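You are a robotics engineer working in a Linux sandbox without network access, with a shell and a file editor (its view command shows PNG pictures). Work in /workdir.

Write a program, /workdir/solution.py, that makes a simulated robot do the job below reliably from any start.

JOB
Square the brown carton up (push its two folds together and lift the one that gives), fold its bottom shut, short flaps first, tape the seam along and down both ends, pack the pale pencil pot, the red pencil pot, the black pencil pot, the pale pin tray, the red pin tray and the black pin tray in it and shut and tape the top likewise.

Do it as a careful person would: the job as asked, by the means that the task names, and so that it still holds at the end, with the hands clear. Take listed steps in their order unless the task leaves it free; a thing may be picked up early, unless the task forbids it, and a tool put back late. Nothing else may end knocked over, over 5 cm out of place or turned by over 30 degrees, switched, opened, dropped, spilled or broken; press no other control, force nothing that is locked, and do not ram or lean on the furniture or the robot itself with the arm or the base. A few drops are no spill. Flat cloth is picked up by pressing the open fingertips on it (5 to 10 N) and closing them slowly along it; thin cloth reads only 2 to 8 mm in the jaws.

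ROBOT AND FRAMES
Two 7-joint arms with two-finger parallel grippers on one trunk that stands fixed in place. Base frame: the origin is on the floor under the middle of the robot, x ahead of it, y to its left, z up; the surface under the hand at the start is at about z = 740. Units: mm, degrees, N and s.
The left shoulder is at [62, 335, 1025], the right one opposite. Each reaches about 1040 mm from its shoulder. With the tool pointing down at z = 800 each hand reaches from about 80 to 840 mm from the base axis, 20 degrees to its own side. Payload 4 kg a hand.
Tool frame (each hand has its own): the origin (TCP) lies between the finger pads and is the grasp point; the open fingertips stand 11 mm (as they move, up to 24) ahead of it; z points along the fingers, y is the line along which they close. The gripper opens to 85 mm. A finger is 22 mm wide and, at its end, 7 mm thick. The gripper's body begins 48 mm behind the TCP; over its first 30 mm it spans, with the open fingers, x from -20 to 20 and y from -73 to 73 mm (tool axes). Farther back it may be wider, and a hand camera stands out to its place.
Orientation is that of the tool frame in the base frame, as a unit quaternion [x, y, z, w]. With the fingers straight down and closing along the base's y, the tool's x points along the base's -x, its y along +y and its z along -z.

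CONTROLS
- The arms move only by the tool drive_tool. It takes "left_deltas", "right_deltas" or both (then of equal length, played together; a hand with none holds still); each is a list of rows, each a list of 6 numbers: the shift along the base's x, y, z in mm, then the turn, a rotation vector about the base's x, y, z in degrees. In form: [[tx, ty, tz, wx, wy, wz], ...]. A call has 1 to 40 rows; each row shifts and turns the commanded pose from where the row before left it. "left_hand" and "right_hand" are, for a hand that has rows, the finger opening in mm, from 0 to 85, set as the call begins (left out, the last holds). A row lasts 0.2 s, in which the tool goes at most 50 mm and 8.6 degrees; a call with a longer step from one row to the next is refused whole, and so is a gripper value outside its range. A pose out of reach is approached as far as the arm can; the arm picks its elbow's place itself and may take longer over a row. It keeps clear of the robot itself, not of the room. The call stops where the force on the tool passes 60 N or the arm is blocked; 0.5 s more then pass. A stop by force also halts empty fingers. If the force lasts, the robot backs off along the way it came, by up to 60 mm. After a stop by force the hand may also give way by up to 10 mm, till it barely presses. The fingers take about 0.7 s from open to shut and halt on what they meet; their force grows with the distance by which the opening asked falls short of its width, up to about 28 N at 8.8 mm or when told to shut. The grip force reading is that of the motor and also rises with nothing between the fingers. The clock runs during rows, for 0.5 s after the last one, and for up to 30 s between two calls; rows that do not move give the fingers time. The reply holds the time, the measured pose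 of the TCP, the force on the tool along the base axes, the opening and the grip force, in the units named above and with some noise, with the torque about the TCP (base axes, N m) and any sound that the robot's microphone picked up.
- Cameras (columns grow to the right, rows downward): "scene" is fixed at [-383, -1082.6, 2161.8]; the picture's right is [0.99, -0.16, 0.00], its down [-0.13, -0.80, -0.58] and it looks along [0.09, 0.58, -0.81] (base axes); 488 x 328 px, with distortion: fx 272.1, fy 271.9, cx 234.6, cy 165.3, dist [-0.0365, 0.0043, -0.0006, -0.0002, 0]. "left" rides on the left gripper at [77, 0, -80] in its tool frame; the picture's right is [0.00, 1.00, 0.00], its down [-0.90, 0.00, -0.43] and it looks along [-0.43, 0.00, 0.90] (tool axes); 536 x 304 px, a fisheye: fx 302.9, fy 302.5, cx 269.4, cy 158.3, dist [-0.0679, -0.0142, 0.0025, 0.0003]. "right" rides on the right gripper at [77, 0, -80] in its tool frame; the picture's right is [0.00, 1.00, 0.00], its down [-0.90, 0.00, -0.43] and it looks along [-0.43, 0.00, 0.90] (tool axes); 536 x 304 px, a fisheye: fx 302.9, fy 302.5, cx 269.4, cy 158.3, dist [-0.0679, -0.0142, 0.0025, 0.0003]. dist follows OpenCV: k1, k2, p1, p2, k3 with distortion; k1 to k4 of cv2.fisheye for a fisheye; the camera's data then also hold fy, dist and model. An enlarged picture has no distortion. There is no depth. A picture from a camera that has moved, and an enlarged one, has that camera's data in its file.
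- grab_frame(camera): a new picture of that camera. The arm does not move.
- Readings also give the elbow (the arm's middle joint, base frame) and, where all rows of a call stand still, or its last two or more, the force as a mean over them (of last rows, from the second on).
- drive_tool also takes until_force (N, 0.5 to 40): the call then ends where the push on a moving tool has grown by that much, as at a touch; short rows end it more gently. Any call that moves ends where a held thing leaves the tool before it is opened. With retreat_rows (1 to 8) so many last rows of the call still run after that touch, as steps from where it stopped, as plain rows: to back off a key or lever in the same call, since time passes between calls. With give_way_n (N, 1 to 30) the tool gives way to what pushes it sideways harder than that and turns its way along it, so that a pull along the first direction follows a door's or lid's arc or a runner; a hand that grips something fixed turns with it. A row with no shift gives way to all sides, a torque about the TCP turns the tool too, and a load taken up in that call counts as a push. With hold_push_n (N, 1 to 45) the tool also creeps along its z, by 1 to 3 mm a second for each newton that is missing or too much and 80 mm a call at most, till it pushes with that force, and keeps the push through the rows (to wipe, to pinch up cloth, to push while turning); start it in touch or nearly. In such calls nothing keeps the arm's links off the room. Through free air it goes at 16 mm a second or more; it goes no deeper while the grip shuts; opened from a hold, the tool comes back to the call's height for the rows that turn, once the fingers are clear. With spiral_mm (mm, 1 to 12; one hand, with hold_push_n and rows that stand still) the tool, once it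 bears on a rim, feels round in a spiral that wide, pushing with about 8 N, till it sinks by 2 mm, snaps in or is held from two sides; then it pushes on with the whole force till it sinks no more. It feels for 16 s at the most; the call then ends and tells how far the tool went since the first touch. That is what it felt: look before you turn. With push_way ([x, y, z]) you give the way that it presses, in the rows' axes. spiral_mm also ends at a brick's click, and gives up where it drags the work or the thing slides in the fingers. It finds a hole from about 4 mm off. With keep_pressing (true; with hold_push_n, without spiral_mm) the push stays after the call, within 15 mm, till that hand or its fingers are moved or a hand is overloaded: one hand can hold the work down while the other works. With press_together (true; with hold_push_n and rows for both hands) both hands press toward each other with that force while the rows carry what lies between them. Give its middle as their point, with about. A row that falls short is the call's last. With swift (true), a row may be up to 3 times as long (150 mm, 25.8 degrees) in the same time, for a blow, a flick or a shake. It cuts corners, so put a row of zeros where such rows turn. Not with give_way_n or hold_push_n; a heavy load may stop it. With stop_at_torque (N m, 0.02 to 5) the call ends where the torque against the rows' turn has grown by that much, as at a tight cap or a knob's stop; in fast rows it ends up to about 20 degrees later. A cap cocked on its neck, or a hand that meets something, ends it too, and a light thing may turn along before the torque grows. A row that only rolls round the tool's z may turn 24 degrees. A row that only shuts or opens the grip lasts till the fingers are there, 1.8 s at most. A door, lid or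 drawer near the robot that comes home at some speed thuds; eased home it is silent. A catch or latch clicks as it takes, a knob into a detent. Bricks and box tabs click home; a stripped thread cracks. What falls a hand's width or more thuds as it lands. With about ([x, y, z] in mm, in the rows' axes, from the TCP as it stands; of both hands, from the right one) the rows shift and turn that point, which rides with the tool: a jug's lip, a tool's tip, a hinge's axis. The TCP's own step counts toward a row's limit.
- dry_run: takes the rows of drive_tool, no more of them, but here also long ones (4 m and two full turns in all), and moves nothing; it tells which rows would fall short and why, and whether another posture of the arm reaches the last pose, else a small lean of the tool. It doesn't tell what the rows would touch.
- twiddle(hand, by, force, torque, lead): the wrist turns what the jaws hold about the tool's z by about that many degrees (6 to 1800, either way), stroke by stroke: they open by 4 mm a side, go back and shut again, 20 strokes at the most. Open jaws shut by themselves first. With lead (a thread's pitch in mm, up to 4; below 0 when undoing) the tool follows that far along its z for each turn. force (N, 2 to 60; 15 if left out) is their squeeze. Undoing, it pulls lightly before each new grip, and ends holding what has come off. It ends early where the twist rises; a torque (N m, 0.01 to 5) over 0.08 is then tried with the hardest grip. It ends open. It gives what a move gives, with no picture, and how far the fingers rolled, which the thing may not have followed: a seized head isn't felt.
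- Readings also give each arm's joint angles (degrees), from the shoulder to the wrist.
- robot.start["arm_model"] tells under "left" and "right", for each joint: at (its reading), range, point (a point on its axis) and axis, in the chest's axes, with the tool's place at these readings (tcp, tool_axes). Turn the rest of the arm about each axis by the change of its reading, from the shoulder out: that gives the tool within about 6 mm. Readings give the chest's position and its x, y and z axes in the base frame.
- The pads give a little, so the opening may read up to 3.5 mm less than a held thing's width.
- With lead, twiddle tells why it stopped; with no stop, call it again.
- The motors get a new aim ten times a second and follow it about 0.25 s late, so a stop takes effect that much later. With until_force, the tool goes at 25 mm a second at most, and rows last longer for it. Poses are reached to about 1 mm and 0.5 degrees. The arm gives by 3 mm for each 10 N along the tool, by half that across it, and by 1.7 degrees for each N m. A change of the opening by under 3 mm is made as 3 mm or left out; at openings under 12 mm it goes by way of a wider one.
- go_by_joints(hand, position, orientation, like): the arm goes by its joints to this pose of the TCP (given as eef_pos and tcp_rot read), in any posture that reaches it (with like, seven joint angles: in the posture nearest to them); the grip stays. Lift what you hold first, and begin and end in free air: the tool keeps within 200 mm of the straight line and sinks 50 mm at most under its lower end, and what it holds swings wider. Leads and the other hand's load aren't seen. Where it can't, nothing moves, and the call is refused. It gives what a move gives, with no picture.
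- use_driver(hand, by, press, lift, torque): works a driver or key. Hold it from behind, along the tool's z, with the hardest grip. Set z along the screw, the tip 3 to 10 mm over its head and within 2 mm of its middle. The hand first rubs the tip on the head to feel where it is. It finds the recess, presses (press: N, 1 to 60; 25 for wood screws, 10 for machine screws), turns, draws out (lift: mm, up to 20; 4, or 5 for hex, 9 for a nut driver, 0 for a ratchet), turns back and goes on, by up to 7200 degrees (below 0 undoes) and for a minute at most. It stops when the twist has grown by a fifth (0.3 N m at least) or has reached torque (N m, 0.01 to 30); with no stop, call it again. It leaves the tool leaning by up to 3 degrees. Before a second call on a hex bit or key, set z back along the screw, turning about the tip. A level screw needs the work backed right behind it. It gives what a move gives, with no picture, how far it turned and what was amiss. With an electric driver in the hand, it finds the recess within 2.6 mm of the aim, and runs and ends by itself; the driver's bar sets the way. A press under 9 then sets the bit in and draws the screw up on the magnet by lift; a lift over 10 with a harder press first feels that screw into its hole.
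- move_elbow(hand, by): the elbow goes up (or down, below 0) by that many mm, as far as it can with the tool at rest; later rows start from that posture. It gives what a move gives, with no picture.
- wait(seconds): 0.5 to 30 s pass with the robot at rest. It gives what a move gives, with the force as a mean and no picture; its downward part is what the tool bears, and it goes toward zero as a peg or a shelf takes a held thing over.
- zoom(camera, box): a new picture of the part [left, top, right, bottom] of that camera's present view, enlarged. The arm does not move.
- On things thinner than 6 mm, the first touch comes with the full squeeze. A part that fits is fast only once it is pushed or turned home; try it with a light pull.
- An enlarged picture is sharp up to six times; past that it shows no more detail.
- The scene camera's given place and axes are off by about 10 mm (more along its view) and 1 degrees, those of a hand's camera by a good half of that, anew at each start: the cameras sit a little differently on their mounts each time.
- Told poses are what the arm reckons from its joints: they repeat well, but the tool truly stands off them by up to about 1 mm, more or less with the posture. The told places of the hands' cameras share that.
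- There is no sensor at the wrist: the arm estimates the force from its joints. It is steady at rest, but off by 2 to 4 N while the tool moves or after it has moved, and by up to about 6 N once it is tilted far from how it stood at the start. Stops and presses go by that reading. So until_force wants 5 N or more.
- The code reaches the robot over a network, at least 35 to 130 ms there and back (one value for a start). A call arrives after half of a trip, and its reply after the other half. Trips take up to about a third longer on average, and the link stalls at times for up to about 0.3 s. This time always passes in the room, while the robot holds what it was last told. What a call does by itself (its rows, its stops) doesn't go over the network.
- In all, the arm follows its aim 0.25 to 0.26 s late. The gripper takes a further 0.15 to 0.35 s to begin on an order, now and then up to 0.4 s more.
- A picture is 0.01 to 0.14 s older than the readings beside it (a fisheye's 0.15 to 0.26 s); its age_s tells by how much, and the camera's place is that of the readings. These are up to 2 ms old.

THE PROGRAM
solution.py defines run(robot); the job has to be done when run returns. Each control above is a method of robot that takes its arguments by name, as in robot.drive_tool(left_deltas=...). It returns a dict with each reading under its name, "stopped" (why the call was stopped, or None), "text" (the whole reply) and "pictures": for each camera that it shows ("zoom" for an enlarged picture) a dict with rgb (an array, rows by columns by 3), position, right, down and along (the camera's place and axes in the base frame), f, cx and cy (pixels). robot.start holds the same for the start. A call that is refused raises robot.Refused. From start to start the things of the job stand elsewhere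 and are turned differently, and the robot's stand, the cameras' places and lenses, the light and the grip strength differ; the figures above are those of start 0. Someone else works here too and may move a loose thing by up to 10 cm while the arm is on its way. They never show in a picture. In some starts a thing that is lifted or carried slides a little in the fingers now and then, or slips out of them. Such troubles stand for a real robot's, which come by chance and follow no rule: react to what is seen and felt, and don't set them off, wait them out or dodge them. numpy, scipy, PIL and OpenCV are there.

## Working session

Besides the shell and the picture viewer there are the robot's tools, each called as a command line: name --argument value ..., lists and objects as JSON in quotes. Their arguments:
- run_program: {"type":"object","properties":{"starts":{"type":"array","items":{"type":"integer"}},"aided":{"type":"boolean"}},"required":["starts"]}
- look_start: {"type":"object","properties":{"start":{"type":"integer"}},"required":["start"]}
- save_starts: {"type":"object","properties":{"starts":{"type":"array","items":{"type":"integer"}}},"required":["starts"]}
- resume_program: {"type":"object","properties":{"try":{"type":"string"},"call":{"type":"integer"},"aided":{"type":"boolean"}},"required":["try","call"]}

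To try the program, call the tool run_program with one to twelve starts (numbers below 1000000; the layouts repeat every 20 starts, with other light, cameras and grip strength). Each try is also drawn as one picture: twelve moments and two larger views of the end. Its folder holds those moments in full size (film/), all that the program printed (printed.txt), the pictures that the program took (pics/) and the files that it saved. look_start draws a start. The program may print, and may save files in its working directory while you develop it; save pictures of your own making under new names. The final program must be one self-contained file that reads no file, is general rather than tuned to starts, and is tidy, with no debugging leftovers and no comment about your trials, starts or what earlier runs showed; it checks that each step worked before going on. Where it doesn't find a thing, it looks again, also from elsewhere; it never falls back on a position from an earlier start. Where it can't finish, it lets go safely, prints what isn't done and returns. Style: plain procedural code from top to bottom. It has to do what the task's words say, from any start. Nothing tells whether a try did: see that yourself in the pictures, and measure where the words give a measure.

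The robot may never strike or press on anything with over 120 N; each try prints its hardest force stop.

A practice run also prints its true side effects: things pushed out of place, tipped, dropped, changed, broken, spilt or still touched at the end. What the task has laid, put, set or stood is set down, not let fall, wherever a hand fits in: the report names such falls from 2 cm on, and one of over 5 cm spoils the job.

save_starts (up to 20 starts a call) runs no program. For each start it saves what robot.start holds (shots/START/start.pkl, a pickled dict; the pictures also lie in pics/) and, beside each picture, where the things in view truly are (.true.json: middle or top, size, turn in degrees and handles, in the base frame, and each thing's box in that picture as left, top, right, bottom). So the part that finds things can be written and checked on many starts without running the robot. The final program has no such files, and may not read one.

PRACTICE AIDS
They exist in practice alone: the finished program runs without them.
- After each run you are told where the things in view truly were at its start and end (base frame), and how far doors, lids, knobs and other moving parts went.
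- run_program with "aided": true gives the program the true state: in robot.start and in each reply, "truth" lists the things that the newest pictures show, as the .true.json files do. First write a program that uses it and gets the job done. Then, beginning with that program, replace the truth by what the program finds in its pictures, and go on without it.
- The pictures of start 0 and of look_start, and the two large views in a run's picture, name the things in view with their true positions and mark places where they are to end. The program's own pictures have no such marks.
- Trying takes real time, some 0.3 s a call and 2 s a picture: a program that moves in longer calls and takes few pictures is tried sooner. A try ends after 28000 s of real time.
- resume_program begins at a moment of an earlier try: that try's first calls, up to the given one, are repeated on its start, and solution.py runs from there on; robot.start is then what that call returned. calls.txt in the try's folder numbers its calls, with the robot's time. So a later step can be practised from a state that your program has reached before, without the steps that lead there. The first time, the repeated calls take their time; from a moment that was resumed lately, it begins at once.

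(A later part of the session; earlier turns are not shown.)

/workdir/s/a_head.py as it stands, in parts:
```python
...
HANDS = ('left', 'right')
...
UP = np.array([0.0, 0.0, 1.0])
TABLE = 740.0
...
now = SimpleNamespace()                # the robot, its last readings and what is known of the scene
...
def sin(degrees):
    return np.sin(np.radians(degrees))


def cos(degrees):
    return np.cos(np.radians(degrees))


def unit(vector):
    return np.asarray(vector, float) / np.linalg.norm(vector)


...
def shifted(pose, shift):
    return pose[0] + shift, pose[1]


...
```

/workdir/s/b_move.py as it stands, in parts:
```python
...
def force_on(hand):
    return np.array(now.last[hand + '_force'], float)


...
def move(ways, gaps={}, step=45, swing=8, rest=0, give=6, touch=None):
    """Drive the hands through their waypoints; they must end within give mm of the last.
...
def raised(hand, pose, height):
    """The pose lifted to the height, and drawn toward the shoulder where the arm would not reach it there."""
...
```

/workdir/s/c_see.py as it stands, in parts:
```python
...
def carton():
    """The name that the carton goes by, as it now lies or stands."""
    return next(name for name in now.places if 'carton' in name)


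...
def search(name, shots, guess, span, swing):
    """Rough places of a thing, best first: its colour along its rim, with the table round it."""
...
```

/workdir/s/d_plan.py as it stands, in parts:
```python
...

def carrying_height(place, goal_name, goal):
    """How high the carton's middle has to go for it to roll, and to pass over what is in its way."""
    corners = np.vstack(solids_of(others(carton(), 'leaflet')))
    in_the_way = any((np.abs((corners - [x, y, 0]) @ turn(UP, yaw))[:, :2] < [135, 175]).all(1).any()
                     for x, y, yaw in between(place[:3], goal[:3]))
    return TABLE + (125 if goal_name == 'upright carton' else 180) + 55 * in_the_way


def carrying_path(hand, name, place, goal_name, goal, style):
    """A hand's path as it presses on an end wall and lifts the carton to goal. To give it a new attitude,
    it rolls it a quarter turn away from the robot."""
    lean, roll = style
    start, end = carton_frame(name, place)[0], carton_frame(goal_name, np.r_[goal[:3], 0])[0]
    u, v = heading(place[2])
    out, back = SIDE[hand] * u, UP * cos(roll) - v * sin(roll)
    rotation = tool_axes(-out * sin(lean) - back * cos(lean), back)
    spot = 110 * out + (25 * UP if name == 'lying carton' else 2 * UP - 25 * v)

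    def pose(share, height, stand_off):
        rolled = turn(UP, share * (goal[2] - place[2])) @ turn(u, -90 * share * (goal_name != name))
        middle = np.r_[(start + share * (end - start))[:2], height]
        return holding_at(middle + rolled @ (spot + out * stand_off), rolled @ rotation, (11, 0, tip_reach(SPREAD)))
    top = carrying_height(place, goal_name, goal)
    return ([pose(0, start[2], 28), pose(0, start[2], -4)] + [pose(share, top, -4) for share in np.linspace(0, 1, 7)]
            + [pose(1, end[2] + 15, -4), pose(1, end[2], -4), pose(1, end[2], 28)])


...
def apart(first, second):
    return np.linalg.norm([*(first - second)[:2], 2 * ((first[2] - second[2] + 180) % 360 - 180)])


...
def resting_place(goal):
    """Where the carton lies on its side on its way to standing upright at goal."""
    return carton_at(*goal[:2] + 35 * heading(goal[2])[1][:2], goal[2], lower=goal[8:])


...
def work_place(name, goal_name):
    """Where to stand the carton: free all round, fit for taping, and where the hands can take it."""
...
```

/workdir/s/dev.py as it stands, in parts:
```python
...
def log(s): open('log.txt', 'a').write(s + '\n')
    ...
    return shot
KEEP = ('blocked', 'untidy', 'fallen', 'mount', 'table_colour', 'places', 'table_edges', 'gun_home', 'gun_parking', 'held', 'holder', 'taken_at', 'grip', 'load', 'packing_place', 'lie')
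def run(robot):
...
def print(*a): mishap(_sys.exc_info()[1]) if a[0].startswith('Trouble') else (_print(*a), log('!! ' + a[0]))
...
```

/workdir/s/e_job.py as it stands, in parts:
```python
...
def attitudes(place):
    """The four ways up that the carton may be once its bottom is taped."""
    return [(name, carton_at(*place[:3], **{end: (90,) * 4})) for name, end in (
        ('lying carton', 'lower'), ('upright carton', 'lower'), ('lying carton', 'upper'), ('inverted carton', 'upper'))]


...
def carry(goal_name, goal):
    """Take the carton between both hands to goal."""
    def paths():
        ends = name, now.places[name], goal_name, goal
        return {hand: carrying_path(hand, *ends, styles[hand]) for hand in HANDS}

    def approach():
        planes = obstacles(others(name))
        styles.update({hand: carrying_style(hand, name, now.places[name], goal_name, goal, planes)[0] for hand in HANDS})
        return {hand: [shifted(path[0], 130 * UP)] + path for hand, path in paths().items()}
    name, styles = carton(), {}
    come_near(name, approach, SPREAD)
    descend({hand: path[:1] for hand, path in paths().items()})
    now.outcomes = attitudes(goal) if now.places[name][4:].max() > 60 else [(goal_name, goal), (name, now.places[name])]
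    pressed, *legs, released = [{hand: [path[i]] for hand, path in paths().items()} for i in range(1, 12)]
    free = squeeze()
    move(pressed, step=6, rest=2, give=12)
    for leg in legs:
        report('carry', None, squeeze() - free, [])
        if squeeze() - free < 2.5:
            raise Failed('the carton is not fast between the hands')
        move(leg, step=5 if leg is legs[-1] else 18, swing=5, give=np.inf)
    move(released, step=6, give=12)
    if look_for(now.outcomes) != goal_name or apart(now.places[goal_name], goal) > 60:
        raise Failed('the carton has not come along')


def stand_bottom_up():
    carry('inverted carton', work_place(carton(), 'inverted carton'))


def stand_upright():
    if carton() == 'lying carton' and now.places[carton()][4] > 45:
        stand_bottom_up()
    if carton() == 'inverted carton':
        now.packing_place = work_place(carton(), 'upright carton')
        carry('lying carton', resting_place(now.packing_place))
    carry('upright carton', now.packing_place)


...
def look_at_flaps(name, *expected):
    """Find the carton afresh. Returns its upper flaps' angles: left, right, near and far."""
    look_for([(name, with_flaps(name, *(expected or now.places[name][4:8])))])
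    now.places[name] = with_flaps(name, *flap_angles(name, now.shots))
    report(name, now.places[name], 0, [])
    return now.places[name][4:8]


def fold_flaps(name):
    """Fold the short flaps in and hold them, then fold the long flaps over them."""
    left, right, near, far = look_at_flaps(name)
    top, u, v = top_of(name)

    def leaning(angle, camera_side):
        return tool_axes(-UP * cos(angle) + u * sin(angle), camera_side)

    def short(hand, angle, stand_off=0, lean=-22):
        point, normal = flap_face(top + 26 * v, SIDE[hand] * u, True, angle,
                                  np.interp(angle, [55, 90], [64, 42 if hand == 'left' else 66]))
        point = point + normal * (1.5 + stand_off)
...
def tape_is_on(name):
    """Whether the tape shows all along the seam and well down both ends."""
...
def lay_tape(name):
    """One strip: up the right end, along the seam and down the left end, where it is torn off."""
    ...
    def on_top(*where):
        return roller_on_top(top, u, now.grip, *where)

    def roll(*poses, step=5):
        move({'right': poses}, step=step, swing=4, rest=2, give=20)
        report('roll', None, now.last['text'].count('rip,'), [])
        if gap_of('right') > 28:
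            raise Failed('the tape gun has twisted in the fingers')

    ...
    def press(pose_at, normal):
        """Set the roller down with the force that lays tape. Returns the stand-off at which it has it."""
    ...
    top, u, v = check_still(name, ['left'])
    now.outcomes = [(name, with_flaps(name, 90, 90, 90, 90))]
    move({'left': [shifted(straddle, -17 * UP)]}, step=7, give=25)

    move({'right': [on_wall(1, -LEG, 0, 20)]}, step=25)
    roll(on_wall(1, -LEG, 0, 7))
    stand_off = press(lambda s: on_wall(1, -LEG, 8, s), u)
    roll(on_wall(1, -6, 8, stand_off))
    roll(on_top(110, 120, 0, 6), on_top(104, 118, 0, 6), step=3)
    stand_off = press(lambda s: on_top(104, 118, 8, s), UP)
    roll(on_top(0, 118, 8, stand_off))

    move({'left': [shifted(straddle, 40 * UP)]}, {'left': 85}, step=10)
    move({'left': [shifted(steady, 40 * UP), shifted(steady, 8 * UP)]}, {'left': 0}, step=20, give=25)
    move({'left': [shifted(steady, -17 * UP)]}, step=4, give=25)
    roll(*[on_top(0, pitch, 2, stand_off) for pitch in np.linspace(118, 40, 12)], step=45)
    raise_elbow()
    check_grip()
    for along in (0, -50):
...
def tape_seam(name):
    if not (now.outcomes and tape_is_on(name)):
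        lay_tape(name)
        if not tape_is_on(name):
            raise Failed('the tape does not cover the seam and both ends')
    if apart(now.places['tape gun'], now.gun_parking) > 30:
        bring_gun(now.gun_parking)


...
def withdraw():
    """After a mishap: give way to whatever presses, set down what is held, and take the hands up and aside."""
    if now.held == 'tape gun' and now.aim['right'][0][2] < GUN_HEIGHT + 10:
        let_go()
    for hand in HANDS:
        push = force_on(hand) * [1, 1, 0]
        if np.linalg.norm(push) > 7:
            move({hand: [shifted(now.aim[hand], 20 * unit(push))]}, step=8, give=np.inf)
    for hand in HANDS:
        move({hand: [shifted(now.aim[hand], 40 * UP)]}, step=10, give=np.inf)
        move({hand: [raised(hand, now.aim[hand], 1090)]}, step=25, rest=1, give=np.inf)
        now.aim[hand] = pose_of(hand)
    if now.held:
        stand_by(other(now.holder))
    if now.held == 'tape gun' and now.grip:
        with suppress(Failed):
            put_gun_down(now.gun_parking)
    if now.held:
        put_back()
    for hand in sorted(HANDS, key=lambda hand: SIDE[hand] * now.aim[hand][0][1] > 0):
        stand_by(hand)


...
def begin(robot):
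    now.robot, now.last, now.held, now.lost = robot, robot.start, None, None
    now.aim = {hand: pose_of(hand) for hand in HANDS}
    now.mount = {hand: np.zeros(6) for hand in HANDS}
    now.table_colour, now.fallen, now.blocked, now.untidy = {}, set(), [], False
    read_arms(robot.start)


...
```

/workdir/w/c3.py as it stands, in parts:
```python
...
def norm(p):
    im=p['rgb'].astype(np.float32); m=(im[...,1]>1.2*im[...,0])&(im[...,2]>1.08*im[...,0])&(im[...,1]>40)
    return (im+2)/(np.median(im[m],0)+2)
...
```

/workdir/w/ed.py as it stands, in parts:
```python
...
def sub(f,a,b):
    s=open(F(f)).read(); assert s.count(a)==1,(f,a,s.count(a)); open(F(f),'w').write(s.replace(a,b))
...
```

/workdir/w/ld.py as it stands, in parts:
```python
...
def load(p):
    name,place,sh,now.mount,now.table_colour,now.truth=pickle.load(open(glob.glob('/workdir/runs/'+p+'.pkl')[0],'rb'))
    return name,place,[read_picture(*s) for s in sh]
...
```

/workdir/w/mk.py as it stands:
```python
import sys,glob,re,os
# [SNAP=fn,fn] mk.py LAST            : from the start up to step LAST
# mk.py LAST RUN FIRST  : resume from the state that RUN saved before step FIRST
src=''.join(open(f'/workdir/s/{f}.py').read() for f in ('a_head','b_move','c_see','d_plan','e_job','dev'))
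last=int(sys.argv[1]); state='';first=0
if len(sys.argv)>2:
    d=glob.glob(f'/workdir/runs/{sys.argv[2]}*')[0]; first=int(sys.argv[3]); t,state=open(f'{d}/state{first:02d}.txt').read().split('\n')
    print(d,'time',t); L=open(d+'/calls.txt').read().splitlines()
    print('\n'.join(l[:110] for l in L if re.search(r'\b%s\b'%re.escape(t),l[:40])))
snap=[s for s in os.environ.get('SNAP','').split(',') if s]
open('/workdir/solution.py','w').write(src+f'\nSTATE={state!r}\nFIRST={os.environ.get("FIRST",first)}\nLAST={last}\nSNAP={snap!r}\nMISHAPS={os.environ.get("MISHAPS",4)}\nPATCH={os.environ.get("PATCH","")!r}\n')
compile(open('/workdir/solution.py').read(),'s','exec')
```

View /workdir/w/o.png

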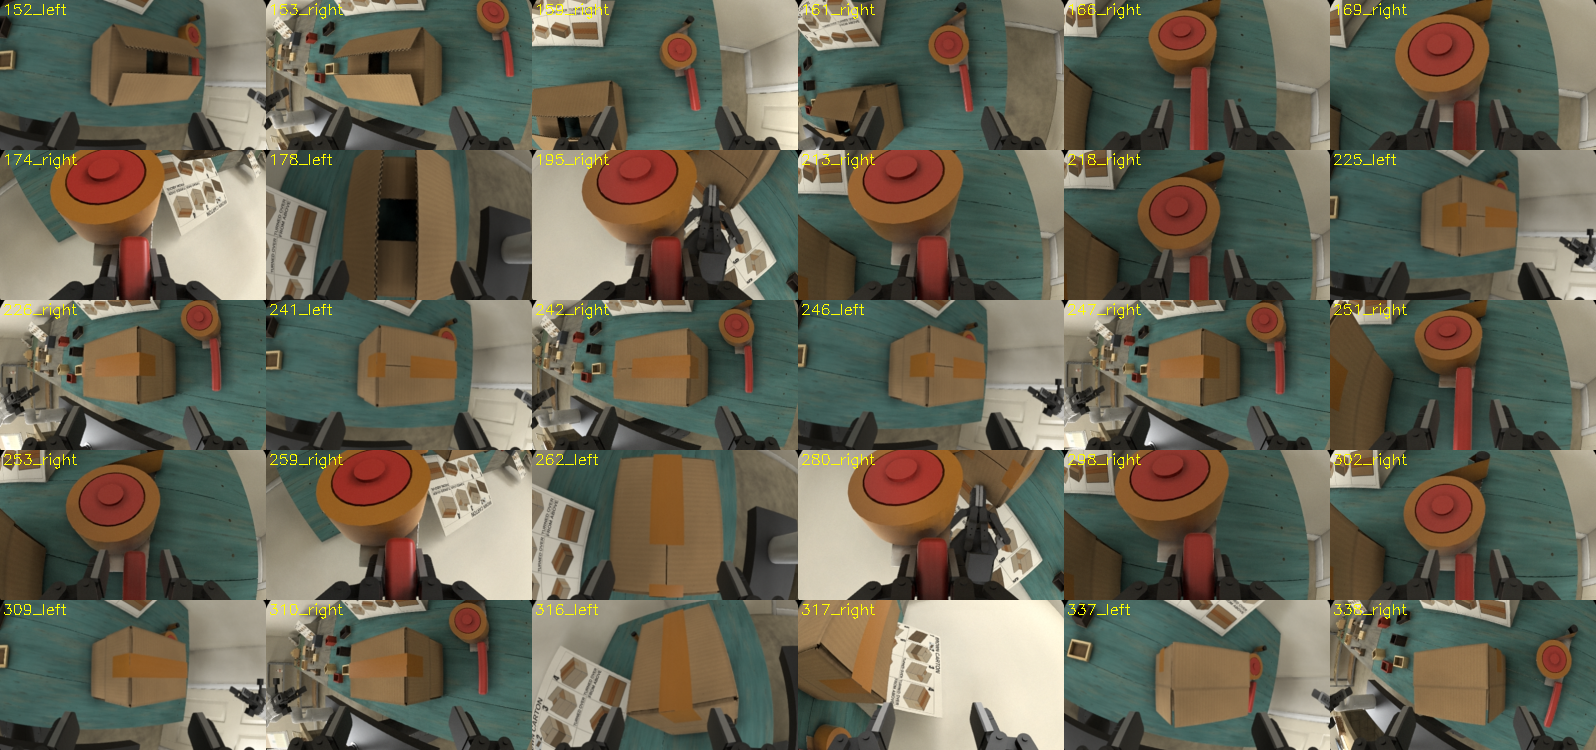

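```bash
cd /workdir; grep -c "fingers missed" runs/08[1-7]*/printed.txt | grep -v ":0"; python3 - <<'E'
import glob,json,numpy as np,cv2
rows=[]
for s in (105,106,110,111,117):
    run=f'088_start{s}'
    fs=[f for f in sorted(glob.glob(f'/workdir/runs/{run}/pics/*.png'),key=lambda f:int(f.split('/')[-1].split('_')[0])) if 'scene' not in f]
    J=[json.load(open(f[:-4]+'.json')) for f in fs]
    P=[np.array(j['position']) for j in J]; N=[int(f.split('/')[-1].split('_')[0]) for f in fs]
    # low glances over an item followed by a pair of carton looks
    for i in range(2,len(fs)-6):
        if P[i][2]<960 and P[i][1]>-120 and abs(np.linalg.norm(P[i+1]-P[i+2])-420)<8 and N[i+2]-N[i+1]==1 and N[i]>200:
            print(s,N[i-1:i+6],P[i].round())
            row=[cv2.resize(cv2.imread(fs[j]),(320,182),interpolation=cv2.INTER_AREA) for j in (i-1,i,i+3,i+4,i+5)]
            for im,j in zip(row,(i-1,i,i+3,i+4,i+5)): cv2.putText(im,f'{s} {N[j]}',(2,14),0,.5,(0,255,255),1)
            rows.append(np.hstack(row))
cv2.imwrite('/workdir/w/o.png',np.vstack(rows))
E
```

```text
runs/083_start67/printed.txt:1
runs/086_start80/printed.txt:5
runs/086_start84/printed.txt:1
runs/086_start85/printed.txt:1
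runs/086_start86/printed.txt:2
runs/086_start89/printed.txt:7
105 [367, 369, 386, 387, 393, 396, 398] [331. 227. 910.]
106 [248, 250, 268, 269, 276, 279, 281] [527. 379. 945.]
110 [297, 299, 318, 319, 326, 335, 339] [386. 228. 947.]
111 [250, 253, 270, 271, 279, 288, 295] [150.  78. 948.]
111 [330, 332, 349, 350, 357, 359, 362] [594.  86. 948.]
117 [336, 338, 356, 357, 363, 370, 372] [453. 142. 949.]
```

View /workdir/w/o.png

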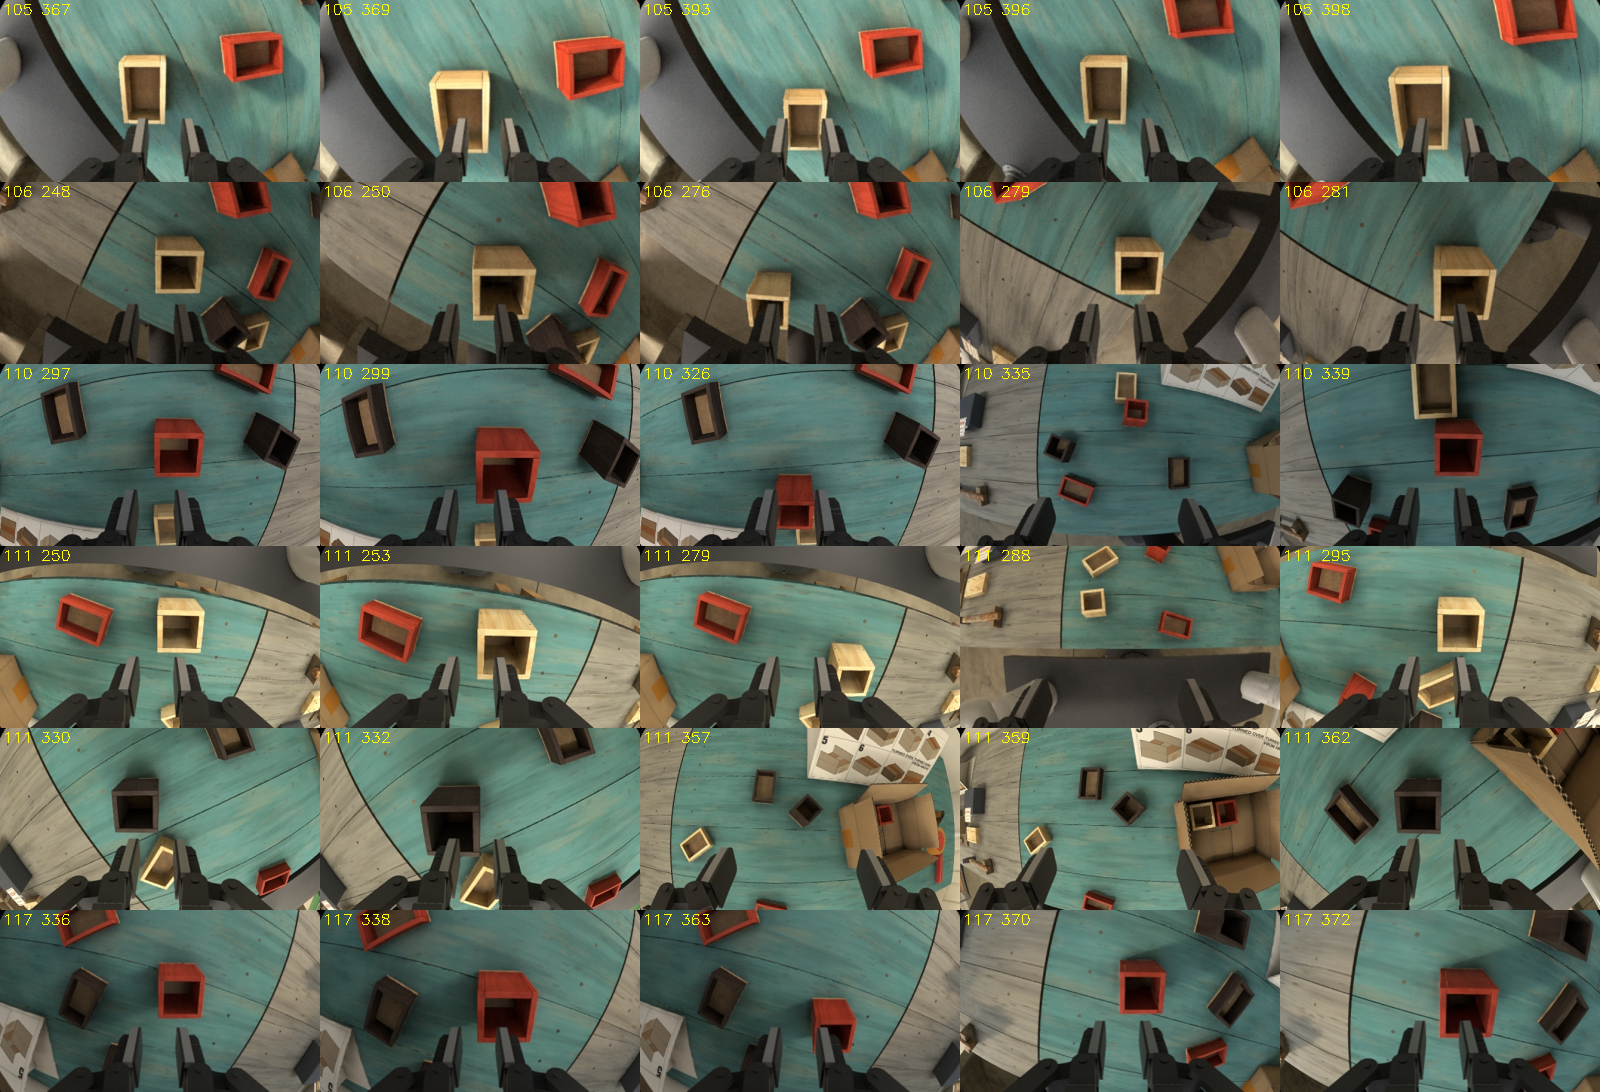

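```bash
cd /workdir/w; cat > e1.py <<'E'
from ed import *
sub('e', """    roll(on_top(110, 120, 0, 6), on_top(104, 118, 0, 6), step=3)
    stand_off = press(lambda s: on_top(104, 118, 8, s), UP)
""", """    roll(on_top(110, 120, 0, 6), on_top(96, 118, 0, 6), step=3)
    stand_off = press(lambda s: on_top(96, 118, 8, s), UP)
""")
sub('e', """    for hand in HANDS:
        push = force_on(hand) * [1, 1, 0]
        if np.linalg.norm(push) > 7:
            move({hand: [shifted(now.aim[hand], 20 * unit(push))]}, step=8, give=np.inf)
    for hand in HANDS:
        move({hand: [shifted(now.aim[hand], 40 * UP)]}, step=10, give=np.inf)
        move({hand: [raised(hand, now.aim[hand], 1090)]}, step=25, rest=1, give=np.inf)
""", """    for hand in ('right', 'left'):     # the left hand may be what keeps the carton in its place
        push = force_on(hand) * [1, 1, 0]
        if np.linalg.norm(push) > 7:
            move({hand: [shifted(now.aim[hand], 20 * unit(push))]}, step=8, give=np.inf)
        move({hand: [shifted(now.aim[hand], 40 * UP)]}, step=10, give=np.inf)
    for hand in HANDS:
        move({hand: [raised(hand, now.aim[hand], 1090)]}, step=25, rest=1, give=np.inf)
""")
E
echo; cat ed.py
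```

```text
import re
def F(f): return '/workdir/s/'+{'a':'a_head','b':'b_move','c':'c_see','d':'d_plan','e':'e_job','v':'dev'}[f]+'.py'
def sub(f,a,b):
    s=open(F(f)).read(); assert s.count(a)==1,(f,a,s.count(a)); open(F(f),'w').write(s.replace(a,b))
def subfn(f,name,new):
    s=open(F(f)).read(); i=s.index('\ndef %s('%name)+1; m=re.search(r'\n\n\n(?=\S)',s[i:]); j=i+m.start() if m else len(s.rstrip('\n'))
    new=new.strip('\n')
    open(F(f),'w').write(s[:i]+new+s[j:] if new else s[:i]+s[j+3:])
```

```bash
cd /workdir/w; cat > e1.py <<'E'
from ed import *
sub('e', """    roll(on_top(110, 120, 0, 6), on_top(104, 118, 0, 6), step=3)
    stand_off = press(lambda s: on_top(104, 118, 8, s), UP)
""", """    roll(on_top(110, 120, 0, 6), on_top(96, 118, 0, 6), step=3)
    stand_off = press(lambda s: on_top(96, 118, 8, s), UP)
""")
sub('e', """    for hand in HANDS:
        move({hand: [shifted(now.aim[hand], 40 * UP)]}, step=10, give=np.inf)
        move({hand: [raised(hand, now.aim[hand], 1090)]}, step=25, rest=1, give=np.inf)
""", """    for hand in ('right', 'left'):     # the left hand may be what keeps the carton in its place
        move({hand: [shifted(now.aim[hand], 40 * UP)]}, step=10, give=np.inf)
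    for hand in HANDS:
        move({hand: [raised(hand, now.aim[hand], 1090)]}, step=25, rest=1, give=np.inf)
""")
sub('e', """    now.outcomes = attitudes(goal) if now.places[name][4:].max() > 60 else [(goal_name, goal), (name, now.places[name])]
""", """    may_tumble = goal_name != name and now.places[name][4:].max() > 60
    now.outcomes = attitudes(goal) if may_tumble else [(goal_name, goal), (name, now.places[name])]
""")
sub('e', """def stand_bottom_up():
    carry('inverted carton', work_place(carton(), 'inverted carton'))
""", """def stand_bottom_up():
    now.work_place = work_place(carton(), 'inverted carton')
    carry('inverted carton', now.work_place)
""")
sub('e', """        now.packing_place = work_place(carton(), 'upright carton')
        carry('lying carton', resting_place(now.packing_place))
    carry('upright carton', now.packing_place)
""", """        now.work_place = work_place(carton(), 'upright carton')
        carry('lying carton', resting_place(now.work_place))
    carry('upright carton', now.work_place)


def bring_back(name):
    \"\"\"Return the standing carton to its place, if it has been pushed away from there.\"\"\"
    if apart(now.places[name], now.work_place) > 55:
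        carry(name, np.r_[now.work_place[:3], now.places[name][3:]])
""")
sub('e', """    left, right, near, far = look_at_flaps(name)
""", """    bring_back(name)
    left, right, near, far = look_at_flaps(name)
""")
sub('e', """    if not (now.outcomes and tape_is_on(name)):
        lay_tape(name)
""", """    if not (now.outcomes and tape_is_on(name)):
        bring_back(name)
        lay_tape(name)
""")
sub('d', """def carrying_height(place, goal_name, goal):""", """def carrying_height(name, place, goal_name, goal):""")
sub('d', """    return TABLE + (125 if goal_name == 'upright carton' else 180) + 55 * in_the_way
""", """    return TABLE + (180 if goal_name != 'upright carton' else 125 if goal_name != name else 70) + 55 * in_the_way
""")
sub('d', "top = carrying_height(place, goal_name, goal)", "top = carrying_height(name, place, goal_name, goal)")
sub('v', "'packing_place', 'lie')", "'work_place', 'lie')")
E
python3 e1.py; cd ..; grep -n "packing_place\|work_place" s/*.py; grep -n "def carton_frame" -A28 s/c_see.py; grep -n "def in_room_of" -A10 s/c_see.py
```

```text
s/d_plan.py:430:def work_place(name, goal_name):
s/dev.py:45:KEEP = ('blocked', 'untidy', 'fallen', 'mount', 'table_colour', 'places', 'table_edges', 'gun_home', 'gun_parking', 'held', 'holder', 'taken_at', 'grip', 'load', 'work_place', 'lie')
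s/e_job.py:381:    now.work_place = work_place(carton(), 'inverted carton')
s/e_job.py:382:    carry('inverted carton', now.work_place)
s/e_job.py:389:        now.work_place = work_place(carton(), 'upright carton')
s/e_job.py:390:        carry('lying carton', resting_place(now.work_place))
s/e_job.py:391:    carry('upright carton', now.work_place)
s/e_job.py:396:    if apart(now.places[name], now.work_place) > 55:
s/e_job.py:397:        carry(name, np.r_[now.work_place[:3], now.places[name][3:]])
8:def carton_frame(name, place):
9-    """The squared carton's middle and its axes: u, across the seam, and along the tube."""
10-    u, v = heading(place[2])
11-    if name == 'lying carton':
12-        return np.array([*place[:2], TABLE + 3 + 80 * cos(place[3])]), np.column_stack([u, UP, -v])
13-    height = HALF_HEIGHT + (FLAP - 1 if name == 'inverted carton' else 2)
14-    return np.array([*place[:2], TABLE + height]), np.column_stack([u, v, UP])
15-
16-
17-def carton_shape(name, place):
18-    middle, axes = carton_frame(name, place)
19-    u, across, tube = axes.T
20-    across, end = across * cos(place[3]) + u * sin(place[3]), u * cos(place[3]) - across * sin(place[3])
21-    solids = [middle + block((-HALF_LENGTH, HALF_LENGTH), (-HALF_WIDTH, HALF_WIDTH),
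22-                             (-HALF_HEIGHT, HALF_HEIGHT)) @ np.array([u, across, tube])]
23-    walls = [(s * HALF_LENGTH * u, s * end, 77 * across, -4) for s in (-1, 1)]
24-    walls += [(s * HALF_WIDTH * across, s * axes[:, 1], 108 * u, 0) for s in (-1, 1)]
25-    for angle, (way, (wall, out, half, drop)) in zip(place[4:], product((tube, -tube), walls)):
26-        flap = FLAP * (way * cos(angle) - out * sin(angle))
27-        solids.append(middle + wall + way * (HALF_HEIGHT + drop)
28-                      + block((-1, 1), (0, 1), (-3, 0)) @ np.array([half, flap, out * cos(angle) + way * sin(angle)]))
29-    return solids
30-
31-
32-def shape(name, place):
33-    if name in ITEMS:
34-        length, width, height = ITEMS[name]
35-        solids = [block((-length / 2, length / 2), (-width / 2, width / 2), (0, height))]
36-    elif name == 'flat carton':
292:def in_room_of(thing, name, place):
293-    """The place, shifted and turned so that its shape takes up the same room as the thing."""
294-    def middle(name, place):
295-        corners = np.vstack(shape(name, np.r_[0, 0, 0, place[3:]]))
296-        return turn(UP, thing[1][2]) @ (corners.min(0) + corners.max(0)) / 2
297-    return np.r_[thing[1][:2] + (middle(*thing) - middle(name, place))[:2], thing[1][2], place[3:]]
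298-
299-
300-def flap_angles(name, shots):
301-    """The upper flaps' angles: those at which their free edges stand out best. Edges in line with the hinge
302-    count for less, and a short flap that does not stand out is taken to be folded in."""
```

```bash
cd /workdir/w; cat > e2.py <<'E'
from ed import *
sub('e', """    now.work_place = work_place(carton(), 'inverted carton')
    carry('inverted carton', now.work_place)
""", """    now.planned['inverted carton'] = work_place(carton(), 'inverted carton')
    carry('inverted carton', now.planned['inverted carton'])
""")
sub('e', """        now.work_place = work_place(carton(), 'upright carton')
        carry('lying carton', resting_place(now.work_place))
    carry('upright carton', now.work_place)
""", """        now.planned['upright carton'] = work_place(carton(), 'upright carton')
        carry('lying carton', resting_place(now.planned['upright carton']))
    carry('upright carton', now.planned['upright carton'])
""")
sub('e', """    if apart(now.places[name], now.work_place) > 55:
        carry(name, np.r_[now.work_place[:3], now.places[name][3:]])
""", """    if apart(now.places[name], now.planned[name]) > 55:
        carry(name, np.r_[now.planned[name][:3], now.places[name][3:]])
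""")
sub('e', """    if not (now.outcomes and tape_is_on(name)):
""", """    if not (now.places[name][6:8].mean() > 65 and tape_is_on(name)):
""")
sub('e', """    now.table_colour, now.fallen, now.blocked, now.untidy = {}, set(), [], False
""", """    now.table_colour, now.planned, now.fallen, now.blocked, now.untidy = {}, {}, set(), [], False
""")
sub('v', "'work_place', 'lie')", "'planned', 'packing_place', 'lie')")
E
python3 e2.py; cd ..; python3 - <<'E'
import glob,re,numpy as np
A=[];D=[]
for f in sorted(glob.glob('runs/08*/log.txt')):
    L=open(f).read().splitlines()
    for i,l in enumerate(L):
        if re.match(r'(5|15) tape',l):
            m=re.search(r'\[([^\]]*)\]',L[i-1])
            if m and 'carton' in L[i-1]: A.append(np.array(m[1].split(),float)[6:8])
A=np.array(A); print(len(A),np.percentile(A.mean(1),[0,5,50,95,100]))
E
python3 - <<'E'
import glob,json,numpy as np
# drift of the carton between being set down and being taped, in the unaided runs
for run in sorted(glob.glob('/workdir/runs/08[78]*')):
    fs=[f for f in sorted(glob.glob(f'{run}/pics/*.png'),key=lambda f:int(f.split('/')[-1].split('_')[0])) if 'scene' not in f]
    P=[np.array(json.load(open(f[:-4]+'.json'))['position']) for f in fs]; N=[int(f.split('/')[-1].split('_')[0]) for f in fs]; S=[]
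    for i in range(len(fs)-1):
        if N[i+1]-N[i]==1 and 'left' in fs[i] and 'right' in fs[i+1]:
            d=P[i+1]-P[i]; L=np.linalg.norm(d)
            if abs(L-420)<6 or abs(L-600)<6:
                yaw=np.degrees(np.arctan2(d[1],d[0])); v=np.array([-np.sin(np.radians(yaw)),np.cos(np.radians(yaw)),0])
                S.append((round(L/100),np.r_[((P[i]+P[i+1])/2+30*v)[:2],2*yaw]))
    k=[i for i,s in enumerate(S) if s[0]==6]
    print(run[-8:],'bottom %.0f'%np.linalg.norm(S[k[0]][1]-S[k[0]-3][1]),'top',[int(np.linalg.norm(S[k[-1]][1]-S[k[-1]-j][1])) for j in (1,2,3,4)])
E
```

```text
64 [45.5 46.  46.5 47.  49. ]
start100 bottom 184 top [1, 122, 2, 4]
start101 bottom 132 top [0, 1, 0, 4]
start102 bottom 113 top [0, 2, 4, 4]
start108 bottom 55 top [0, 0, 1, 2]
_start92 bottom 30 top [0, 1, 1, 1]
_start93 bottom 78 top [0, 1, 6, 10]
_start94 bottom 82 top [0, 0, 1, 6]
_start95 bottom 127 top [0, 120, 0, 0]
_start96 bottom 76 top [2, 1, 5, 6]
_start97 bottom 8 top [1, 122, 0, 3]
_start98 bottom 53 top [2, 120, 4, 4]
_start99 bottom 55 top [2, 1, 2, 2]
start103 bottom 90 top [1, 1, 4, 3]
start104 bottom 228 top [0, 2, 3, 5]
start105 bottom 116 top [1, 122, 0, 1]
start106 bottom 119 top [0, 1, 1, 8]
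start107 bottom 92 top [0, 0, 121, 0]
start109 bottom 11 top [2, 0, 3, 0]
start110 bottom 134 top [0, 0, 1, 6]
start111 bottom 7 top [2, 122, 2, 1]
start113 bottom 89 top [1, 2, 1, 3]
start114 bottom 81 top [1, 0, 5, 6]
start117 bottom 100 top [0, 2, 1, 5]
start119 bottom 57 top [1, 121, 3, 8]
```

```bash
cd /workdir; python3 - <<'E'
import glob,re,numpy as np
D=[]
def pl(l): return np.array(re.search(r'\[([^\]]*)\]',l)[1].split(),float)[:3]*[1,1,2]
for f in sorted(glob.glob('runs/08*/log.txt')):
    L=open(f).read().splitlines(); at={int(l.split()[0]):i for i,l in enumerate(L) if re.match(r'\d+ ',l)}
    for a,b in ((4,5),(7,15)):
        if a in at and b in at and at[a]>0:
            try: D.append((round(np.linalg.norm(pl(L[at[a]-1])-pl(L[at[b]-1]))),a,f[5:16]))
            except Exception as e: pass
D.sort(reverse=True); print(D[:10],len(D),np.median([d[0] for d in D]))
E
PATCH="now.planned={'upright carton': now.packing_place+np.r_[-10,-70,-8,np.zeros(9)]}" MISHAPS=2 python3 w/mk.py 18 086_start89 15
```

```text
[(36, 4, '081_start55'), (17, 7, '086_start86'), (13, 4, '086_start81'), (13, 4, '081_start58'), (12, 7, '083_start64'), (12, 7, '081_start52'), (12, 4, '083_start72'), (12, 4, '081_start40'), (11, 4, '086_start85'), (11, 4, '083_start70')] 64 8.0Traceback (most recent call last):
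  File "/workdir/w/mk.py", line 7, in <module>
    d=glob.glob(f'/workdir/runs/{sys.argv[2]}*')[0]; first=int(sys.argv[3]); t,state=open(f'{d}/state{first:02d}.txt').read().split('\n')
                                                                                     ~~~~^^^^^^^^^^^^^^^^^^^^^^^^^^^^^
FileNotFoundError: [Errno 2] No such file or directory: '/workdir/runs/086_start89/state15.txt'
```

```bash
cd /workdir; PATCH="
def _bb(name, real=bring_back, done=set()):
    if now.step in (5, 14, 15) and now.step not in done:
        done.add(now.step); log('DISPLACE'); carry(name, now.places[name] + np.r_[-15, 75, -15, np.zeros(9)]); log('BACK')
    real(name)
globals()['bring_back'] = _bb" MISHAPS=8 python3 w/mk.py 18; python3 w/lint.py
```

```text
undefined set()
unused ['run'] []
long [(236, 126), (1101, 126), (1323, 126), (1799, 126)] 2040
```

run_program --starts '[109,3,12,17]' --aided true

```text
start 109: the program ran to its end; ended at 1495 s after 641 calls; force stops 0; side effects: none; picture: runs/091_start109/film.png
truly, at the start (base frame, mm): brown carton middle [408.0, -76.0, 742.0], turned -70.0 degrees; pale pencil pot middle [529.0, 251.0, 775.0], turned -121.0 degrees; brown carton inside top [368.0, -91.0, 823.0], turned -70.0 degrees; red pencil pot middle [541.0, 158.0, 775.0], turned -42.0 degrees; black pencil pot middle [695.0, 231.0, 775.0], turned -80.0 degrees; pale pin tray middle [349.0, 112.0, 757.0], turned 173.0 degrees; red pin tray middle [361.0, 202.0, 757.0], turned -169.0 degrees; black pin tray middle [451.0, 362.0, 757.0], turned 76.0 degrees; brown carton left top flap middle [478.0, -19.0, 748.0], turned to 0.0 degrees (shut 90.0, open 0.0); brown carton left wall middle [398.0, -48.0, 748.0], turned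 to 2.0 degrees (shut 90.0, open 0.0); brown carton front top flap middle [491.0, -46.0, 742.0], turned to 0.0 degrees (shut 90.0, open 0.0); brown carton left bottom flap middle [318.0, -77.0, 748.0], turned to 0.0 degrees (shut 90.0, open 0.0); brown carton back wall middle [462.0, -227.0, 751.0], turned to 178.0 degrees (shut 90.0, open 0.0); brown carton back top flap middle [545.0, -197.0, 751.0], turned to 0.0 degrees (shut 90.0, open 0.0); brown carton front bottom flap middle [324.0, -106.0, 742.0], turned to 0.0 degrees (shut 90.0, open 0.0); brown carton back bottom flap middle [378.0, -257.0, 751.0], turned to 0.0 degrees (shut 90.0, open 0.0)
truly, at the end (base frame, mm): brown carton middle [518.0, -215.0, 790.0], turned -70.0 degrees; peen hammer middle [378.0, 762.0, 788.0], turned -90.0 degrees; paper label middle [596.0, 770.0, 816.0], turned -90.0 degrees
truly, parts that move: brown carton left top flap turns from 90 (shut) to 0 (open) degrees: 0 at the start, 0 to 94.7 on the way, 90 at the end; brown carton left wall turns from 90 (shut) to 0 (open) degrees: 2 at the start, 2 to 134.8 on the way, 89.9 at the end; brown carton front top flap turns from 90 (shut) to 0 (open) degrees: 0 at the start, -31.4 to 90.3 on the way, 90.3 at the end; brown carton left bottom flap turns from 90 (shut) to 0 (open) degrees: 0 at the start, 0 to 93.8 on the way, 89.7 at the end; brown carton back wall turns from 90 (shut) to 0 (open) degrees: 178 at the start, 45.2 to 178 on the way, 90.1 at the end; brown carton back top flap turns from 90 (shut) to 0 (open) degrees: 0 at the start, -45.8 to 90.5 on the way, 90 at the end; brown carton front bottom flap turns from 90 (shut) to 0 (open) degrees: 0 at the start, 0 to 90.5 on the way, 90 at the end; brown carton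 back bottom flap turns from 90 (shut) to 0 (open) degrees: 0 at the start, -3.4 to 90.3 on the way, 90 at the end
DONE 1495.0

start 3: the program ran to its end; ended at 1518 s after 624 calls; force stops 0; side effects: none; picture: runs/091_start3/film.png
truly, at the start (base frame, mm): brown carton middle [373.0, -155.0, 742.0], turned -90.0 degrees; pale pencil pot middle [572.0, 179.0, 775.0], turned -32.0 degrees; brown carton inside top [331.0, -155.0, 823.0], turned -90.0 degrees; red pencil pot middle [383.0, 103.0, 775.0], turned -168.0 degrees; black pencil pot middle [235.0, 185.0, 775.0], turned 3.0 degrees; pale pin tray middle [545.0, -47.0, 757.0], turned -80.0 degrees; red pin tray middle [345.0, 256.0, 757.0], turned 152.0 degrees; black pin tray middle [581.0, 64.0, 757.0], turned 144.0 degrees; leaflet middle [707.0, -235.0, 873.0], turned -90.0 degrees; brown carton front top flap middle [462.0, -155.0, 742.0], turned to 0.0 degrees (shut 90.0, open 0.0); brown carton left top flap middle [458.0, -125.0, 748.0], turned to 0.0 degrees (shut 90.0, open 0.0); brown carton back top flap middle [462.0, -315.0, 751.0], turned to 0.0 degrees (shut 90.0, open 0.0); brown carton left wall middle [373.0, -125.0, 748.0], turned to 2.0 degrees (shut 90.0, open 0.0); brown carton back wall middle [373.0, -315.0, 751.0], turned to 178.0 degrees (shut 90.0, open 0.0); brown carton left bottom flap middle [288.0, -125.0, 748.0], turned to 0.0 degrees (shut 90.0, open 0.0); brown carton front bottom flap middle [284.0, -155.0, 742.0], turned to 0.0 degrees (shut 90.0, open 0.0)
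truly, at the end (base frame, mm): brown carton middle [517.0, -275.0, 790.0], turned -70.0 degrees; paper label middle [496.0, 670.0, 816.0], turned -90.0 degrees; peen hammer middle [278.0, 662.0, 788.0], turned -90.0 degrees; red tape gun middle [393.0, -569.0, 769.0], turned 10.0 degrees; label feeder middle [549.0, 670.0, 777.0], turned -90.0 degrees; brown carton right top flap middle [465.0, -370.0, 834.0], turned to 89.9 degrees (shut 90.0, open 0.0); brown carton right wall middle [479.0, -408.0, 790.0], turned to 89.9 degrees (shut 90.0, open 0.0)
truly, parts that move: brown carton front top flap turns from 90 (shut) to 0 (open) degrees: 0 at the start, -39.7 to 90.3 on the way, 90.2 at the end; brown carton left top flap turns from 90 (shut) to 0 (open) degrees: 0 at the start, 0 to 93.9 on the way, 89.9 at the end; brown carton back top flap turns from 90 (shut) to 0 (open) degrees: 0 at the start, -37.3 to 90.5 on the way, 90 at the end; brown carton left wall turns from 90 (shut) to 0 (open) degrees: 2 at the start, 2 to 134 on the way, 89.9 at the end; brown carton back wall turns from 90 (shut) to 0 (open) degrees: 178 at the start, 46 to 178 on the way, 90.1 at the end; brown carton left bottom flap turns from 90 (shut) to 0 (open) degrees: 0 at the start, 0 to 93.3 on the way, 89.7 at the end; brown carton front bottom flap turns from 90 (shut) to 0 (open) degrees: 0 at the start, 0 to 90.4 on the way, 90 at the end; brown carton back bottom flap turns from 90 (shut) to 0 (open) degrees: 0 at the start, -4.5 to 90.3 on the way, 90 at the end
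852 pack:1925>shift_item:1874 the black pencil pot is no longer under the hand
DONE 1517.6

start 12: the program ran to its end; ended at 1876 s after 725 calls; force stops 0; side effects: none; picture: runs/091_start12/film.png
truly, at the start (base frame, mm): brown carton middle [423.0, -205.0, 742.0], turned -90.0 degrees; pale pencil pot middle [300.0, 170.0, 775.0], turned -51.0 degrees; brown carton inside top [381.0, -205.0, 823.0], turned -90.0 degrees; red pencil pot middle [420.0, 203.0, 775.0], turned -122.0 degrees; black pencil pot middle [630.0, 108.0, 775.0], turned 86.0 degrees; pale pin tray middle [282.0, 19.0, 757.0], turned -173.0 degrees; red pin tray middle [406.0, -4.0, 757.0], turned 29.0 degrees; black pin tray middle [638.0, 0.0, 757.0], turned -55.0 degrees; brown carton back wall middle [423.0, -365.0, 751.0], turned to 178.0 degrees (shut 90.0, open 0.0); brown carton back top flap middle [512.0, -365.0, 751.0], turned to 0.0 degrees (shut 90.0, open 0.0); brown carton left wall middle [423.0, -175.0, 748.0], turned to 2.0 degrees (shut 90.0, open 0.0); brown carton front top flap middle [512.0, -205.0, 742.0], turned to 0.0 degrees (shut 90.0, open 0.0); brown carton left top flap middle [508.0, -175.0, 748.0], turned to 0.0 degrees (shut 90.0, open 0.0); brown carton back bottom flap middle [334.0, -365.0, 751.0], turned to 0.0 degrees (shut 90.0, open 0.0); brown carton front bottom flap middle [334.0, -205.0, 742.0], turned to 0.0 degrees (shut 90.0, open 0.0); brown carton left bottom flap middle [338.0, -175.0, 748.0], turned to 0.0 degrees (shut 90.0, open 0.0)
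truly, at the end (base frame, mm): brown carton middle [543.0, -327.0, 790.0], turned -80.0 degrees; peen hammer middle [328.0, 612.0, 788.0], turned -90.0 degrees; paper label middle [546.0, 620.0, 816.0], turned -90.0 degrees; red tape gun middle [444.0, -623.0, 769.0], turned 10.0 degrees; brown carton right top flap middle [475.0, -412.0, 834.0], turned to 90.0 degrees (shut 90.0, open 0.0); brown carton right wall middle [483.0, -452.0, 790.0], turned to 89.8 degrees (shut 90.0, open 0.0); label feeder middle [599.0, 620.0, 777.0], turned -90.0 degrees; brown carton back top flap middle [422.0, -350.0, 838.0], turned to 90.2 degrees (shut 90.0, open 0.0)
truly, parts that move: brown carton back wall turns from 90 (shut) to 0 (open) degrees: 178 at the start, 45.1 to 178 on the way, 90.2 at the end; brown carton back top flap turns from 90 (shut) to 0 (open) degrees: 0 at the start, -41.4 to 90.5 on the way, 90.2 at the end; brown carton left wall turns from 90 (shut) to 0 (open) degrees: 2 at the start, 2 to 134.9 on the way, 89.8 at the end; brown carton front top flap turns from 90 (shut) to 0 (open) degrees: 0 at the start, -36.4 to 90.3 on the way, 90.3 at the end; brown carton left top flap turns from 90 (shut) to 0 (open) degrees: 0 at the start, 0 to 93.5 on the way, 90 at the end; brown carton back bottom flap turns from 90 (shut) to 0 (open) degrees: 0 at the start, -2.9 to 90.3 on the way, 90 at the end; brown carton front bottom flap turns from 90 (shut) to 0 (open) degrees: 0 at the start, 0 to 90.4 on the way, 90 at the end; brown carton left bottom flap turns from 90 (shut) to 0 (open) degrees: 0 at the start, 0 to 93.6 on the way, 89.7 at the end
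382 tape_seam:1836>lay_tape:1795>carry_gun:1544>move:293>check_hold:266 the tape gun has slipped out of the fingers heard: thud
1000 pack:1925>shift_item:1881>move:293>check_hold:266 the red pencil pot has slipped out of the fingers heard: thud
DONE 1876.3

start 17: the program ran to its end; ended at 1432 s after 604 calls; force stops 0; side effects: none; picture: runs/091_start17/film.png
truly, at the start (base frame, mm): brown carton middle [339.0, -158.0, 742.0], turned -82.0 degrees; pale pencil pot middle [378.0, 190.0, 775.0], turned -90.0 degrees; brown carton inside top [297.0, -164.0, 823.0], turned -82.0 degrees; red pencil pot middle [525.0, 189.0, 775.0], turned -163.0 degrees; black pencil pot middle [695.0, 141.0, 775.0], turned -176.0 degrees; pale pin tray middle [314.0, 29.0, 757.0], turned -144.0 degrees; red pin tray middle [467.0, 38.0, 757.0], turned 124.0 degrees; black pin tray middle [590.0, 54.0, 757.0], turned 164.0 degrees; brown carton left top flap middle [419.0, -116.0, 748.0], turned to 0.0 degrees (shut 90.0, open 0.0); brown carton front top flap middle [427.0, -146.0, 742.0], turned to 0.0 degrees (shut 90.0, open 0.0); brown carton left wall middle [335.0, -128.0, 748.0], turned to 2.0 degrees (shut 90.0, open 0.0); brown carton back top flap middle [450.0, -304.0, 751.0], turned to 0.0 degrees (shut 90.0, open 0.0); brown carton back wall middle [362.0, -316.0, 751.0], turned to 178.0 degrees (shut 90.0, open 0.0); brown carton left bottom flap middle [250.0, -140.0, 748.0], turned to 0.0 degrees (shut 90.0, open 0.0); brown carton front bottom flap middle [251.0, -171.0, 742.0], turned to 0.0 degrees (shut 90.0, open 0.0); brown carton back bottom flap middle [274.0, -329.0, 751.0], turned to 0.0 degrees (shut 90.0, open 0.0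)
truly, at the end (base frame, mm): brown carton middle [443.0, -363.0, 790.0], turned -89.0 degrees; peen hammer middle [328.0, 662.0, 788.0], turned -90.0 degrees; paper label middle [546.0, 670.0, 816.0], turned -90.0 degrees; brown carton right top flap middle [362.0, -435.0, 834.0], turned to 89.9 degrees (shut 90.0, open 0.0); brown carton right wall middle [362.0, -475.0, 790.0], turned to 89.9 degrees (shut 90.0, open 0.0); red tape gun middle [478.0, -535.0, 769.0], turned 18.0 degrees; label feeder middle [599.0, 670.0, 777.0], turned -90.0 degrees; brown carton back top flap middle [320.0, -364.0, 838.0], turned to 90.1 degrees (shut 90.0, open 0.0); brown carton front top flap middle [402.0, -363.0, 838.0], turned to 90.2 degrees (shut 90.0, open 0.0)
truly, parts that move: brown carton left top flap turns from 90 (shut) to 0 (open) degrees: 0 at the start, 0 to 94 on the way, 89.9 at the end; brown carton front top flap turns from 90 (shut) to 0 (open) degrees: 0 at the start, -39.1 to 90.3 on the way, 90.2 at the end; brown carton left wall turns from 90 (shut) to 0 (open) degrees: 2 at the start, 2 to 134.1 on the way, 89.9 at the end; brown carton back top flap turns from 90 (shut) to 0 (open) degrees: 0 at the start, -38.1 to 90.5 on the way, 90.1 at the end; brown carton back wall turns from 90 (shut) to 0 (open) degrees: 178 at the start, 45.9 to 178 on the way, 90.1 at the end; brown carton left bottom flap turns from 90 (shut) to 0 (open) degrees: 0 at the start, 0 to 93.8 on the way, 89.7 at the end; brown carton front bottom flap turns from 90 (shut) to 0 (open) degrees: 0 at the start, 0 to 90.5 on the way, 90 at the end; brown carton back bottom flap turns from 90 (shut) to 0 (open) degrees: 0 at the start, -3.6 to 90.3 on the way, 90 at the end
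DONE 1432.0
```

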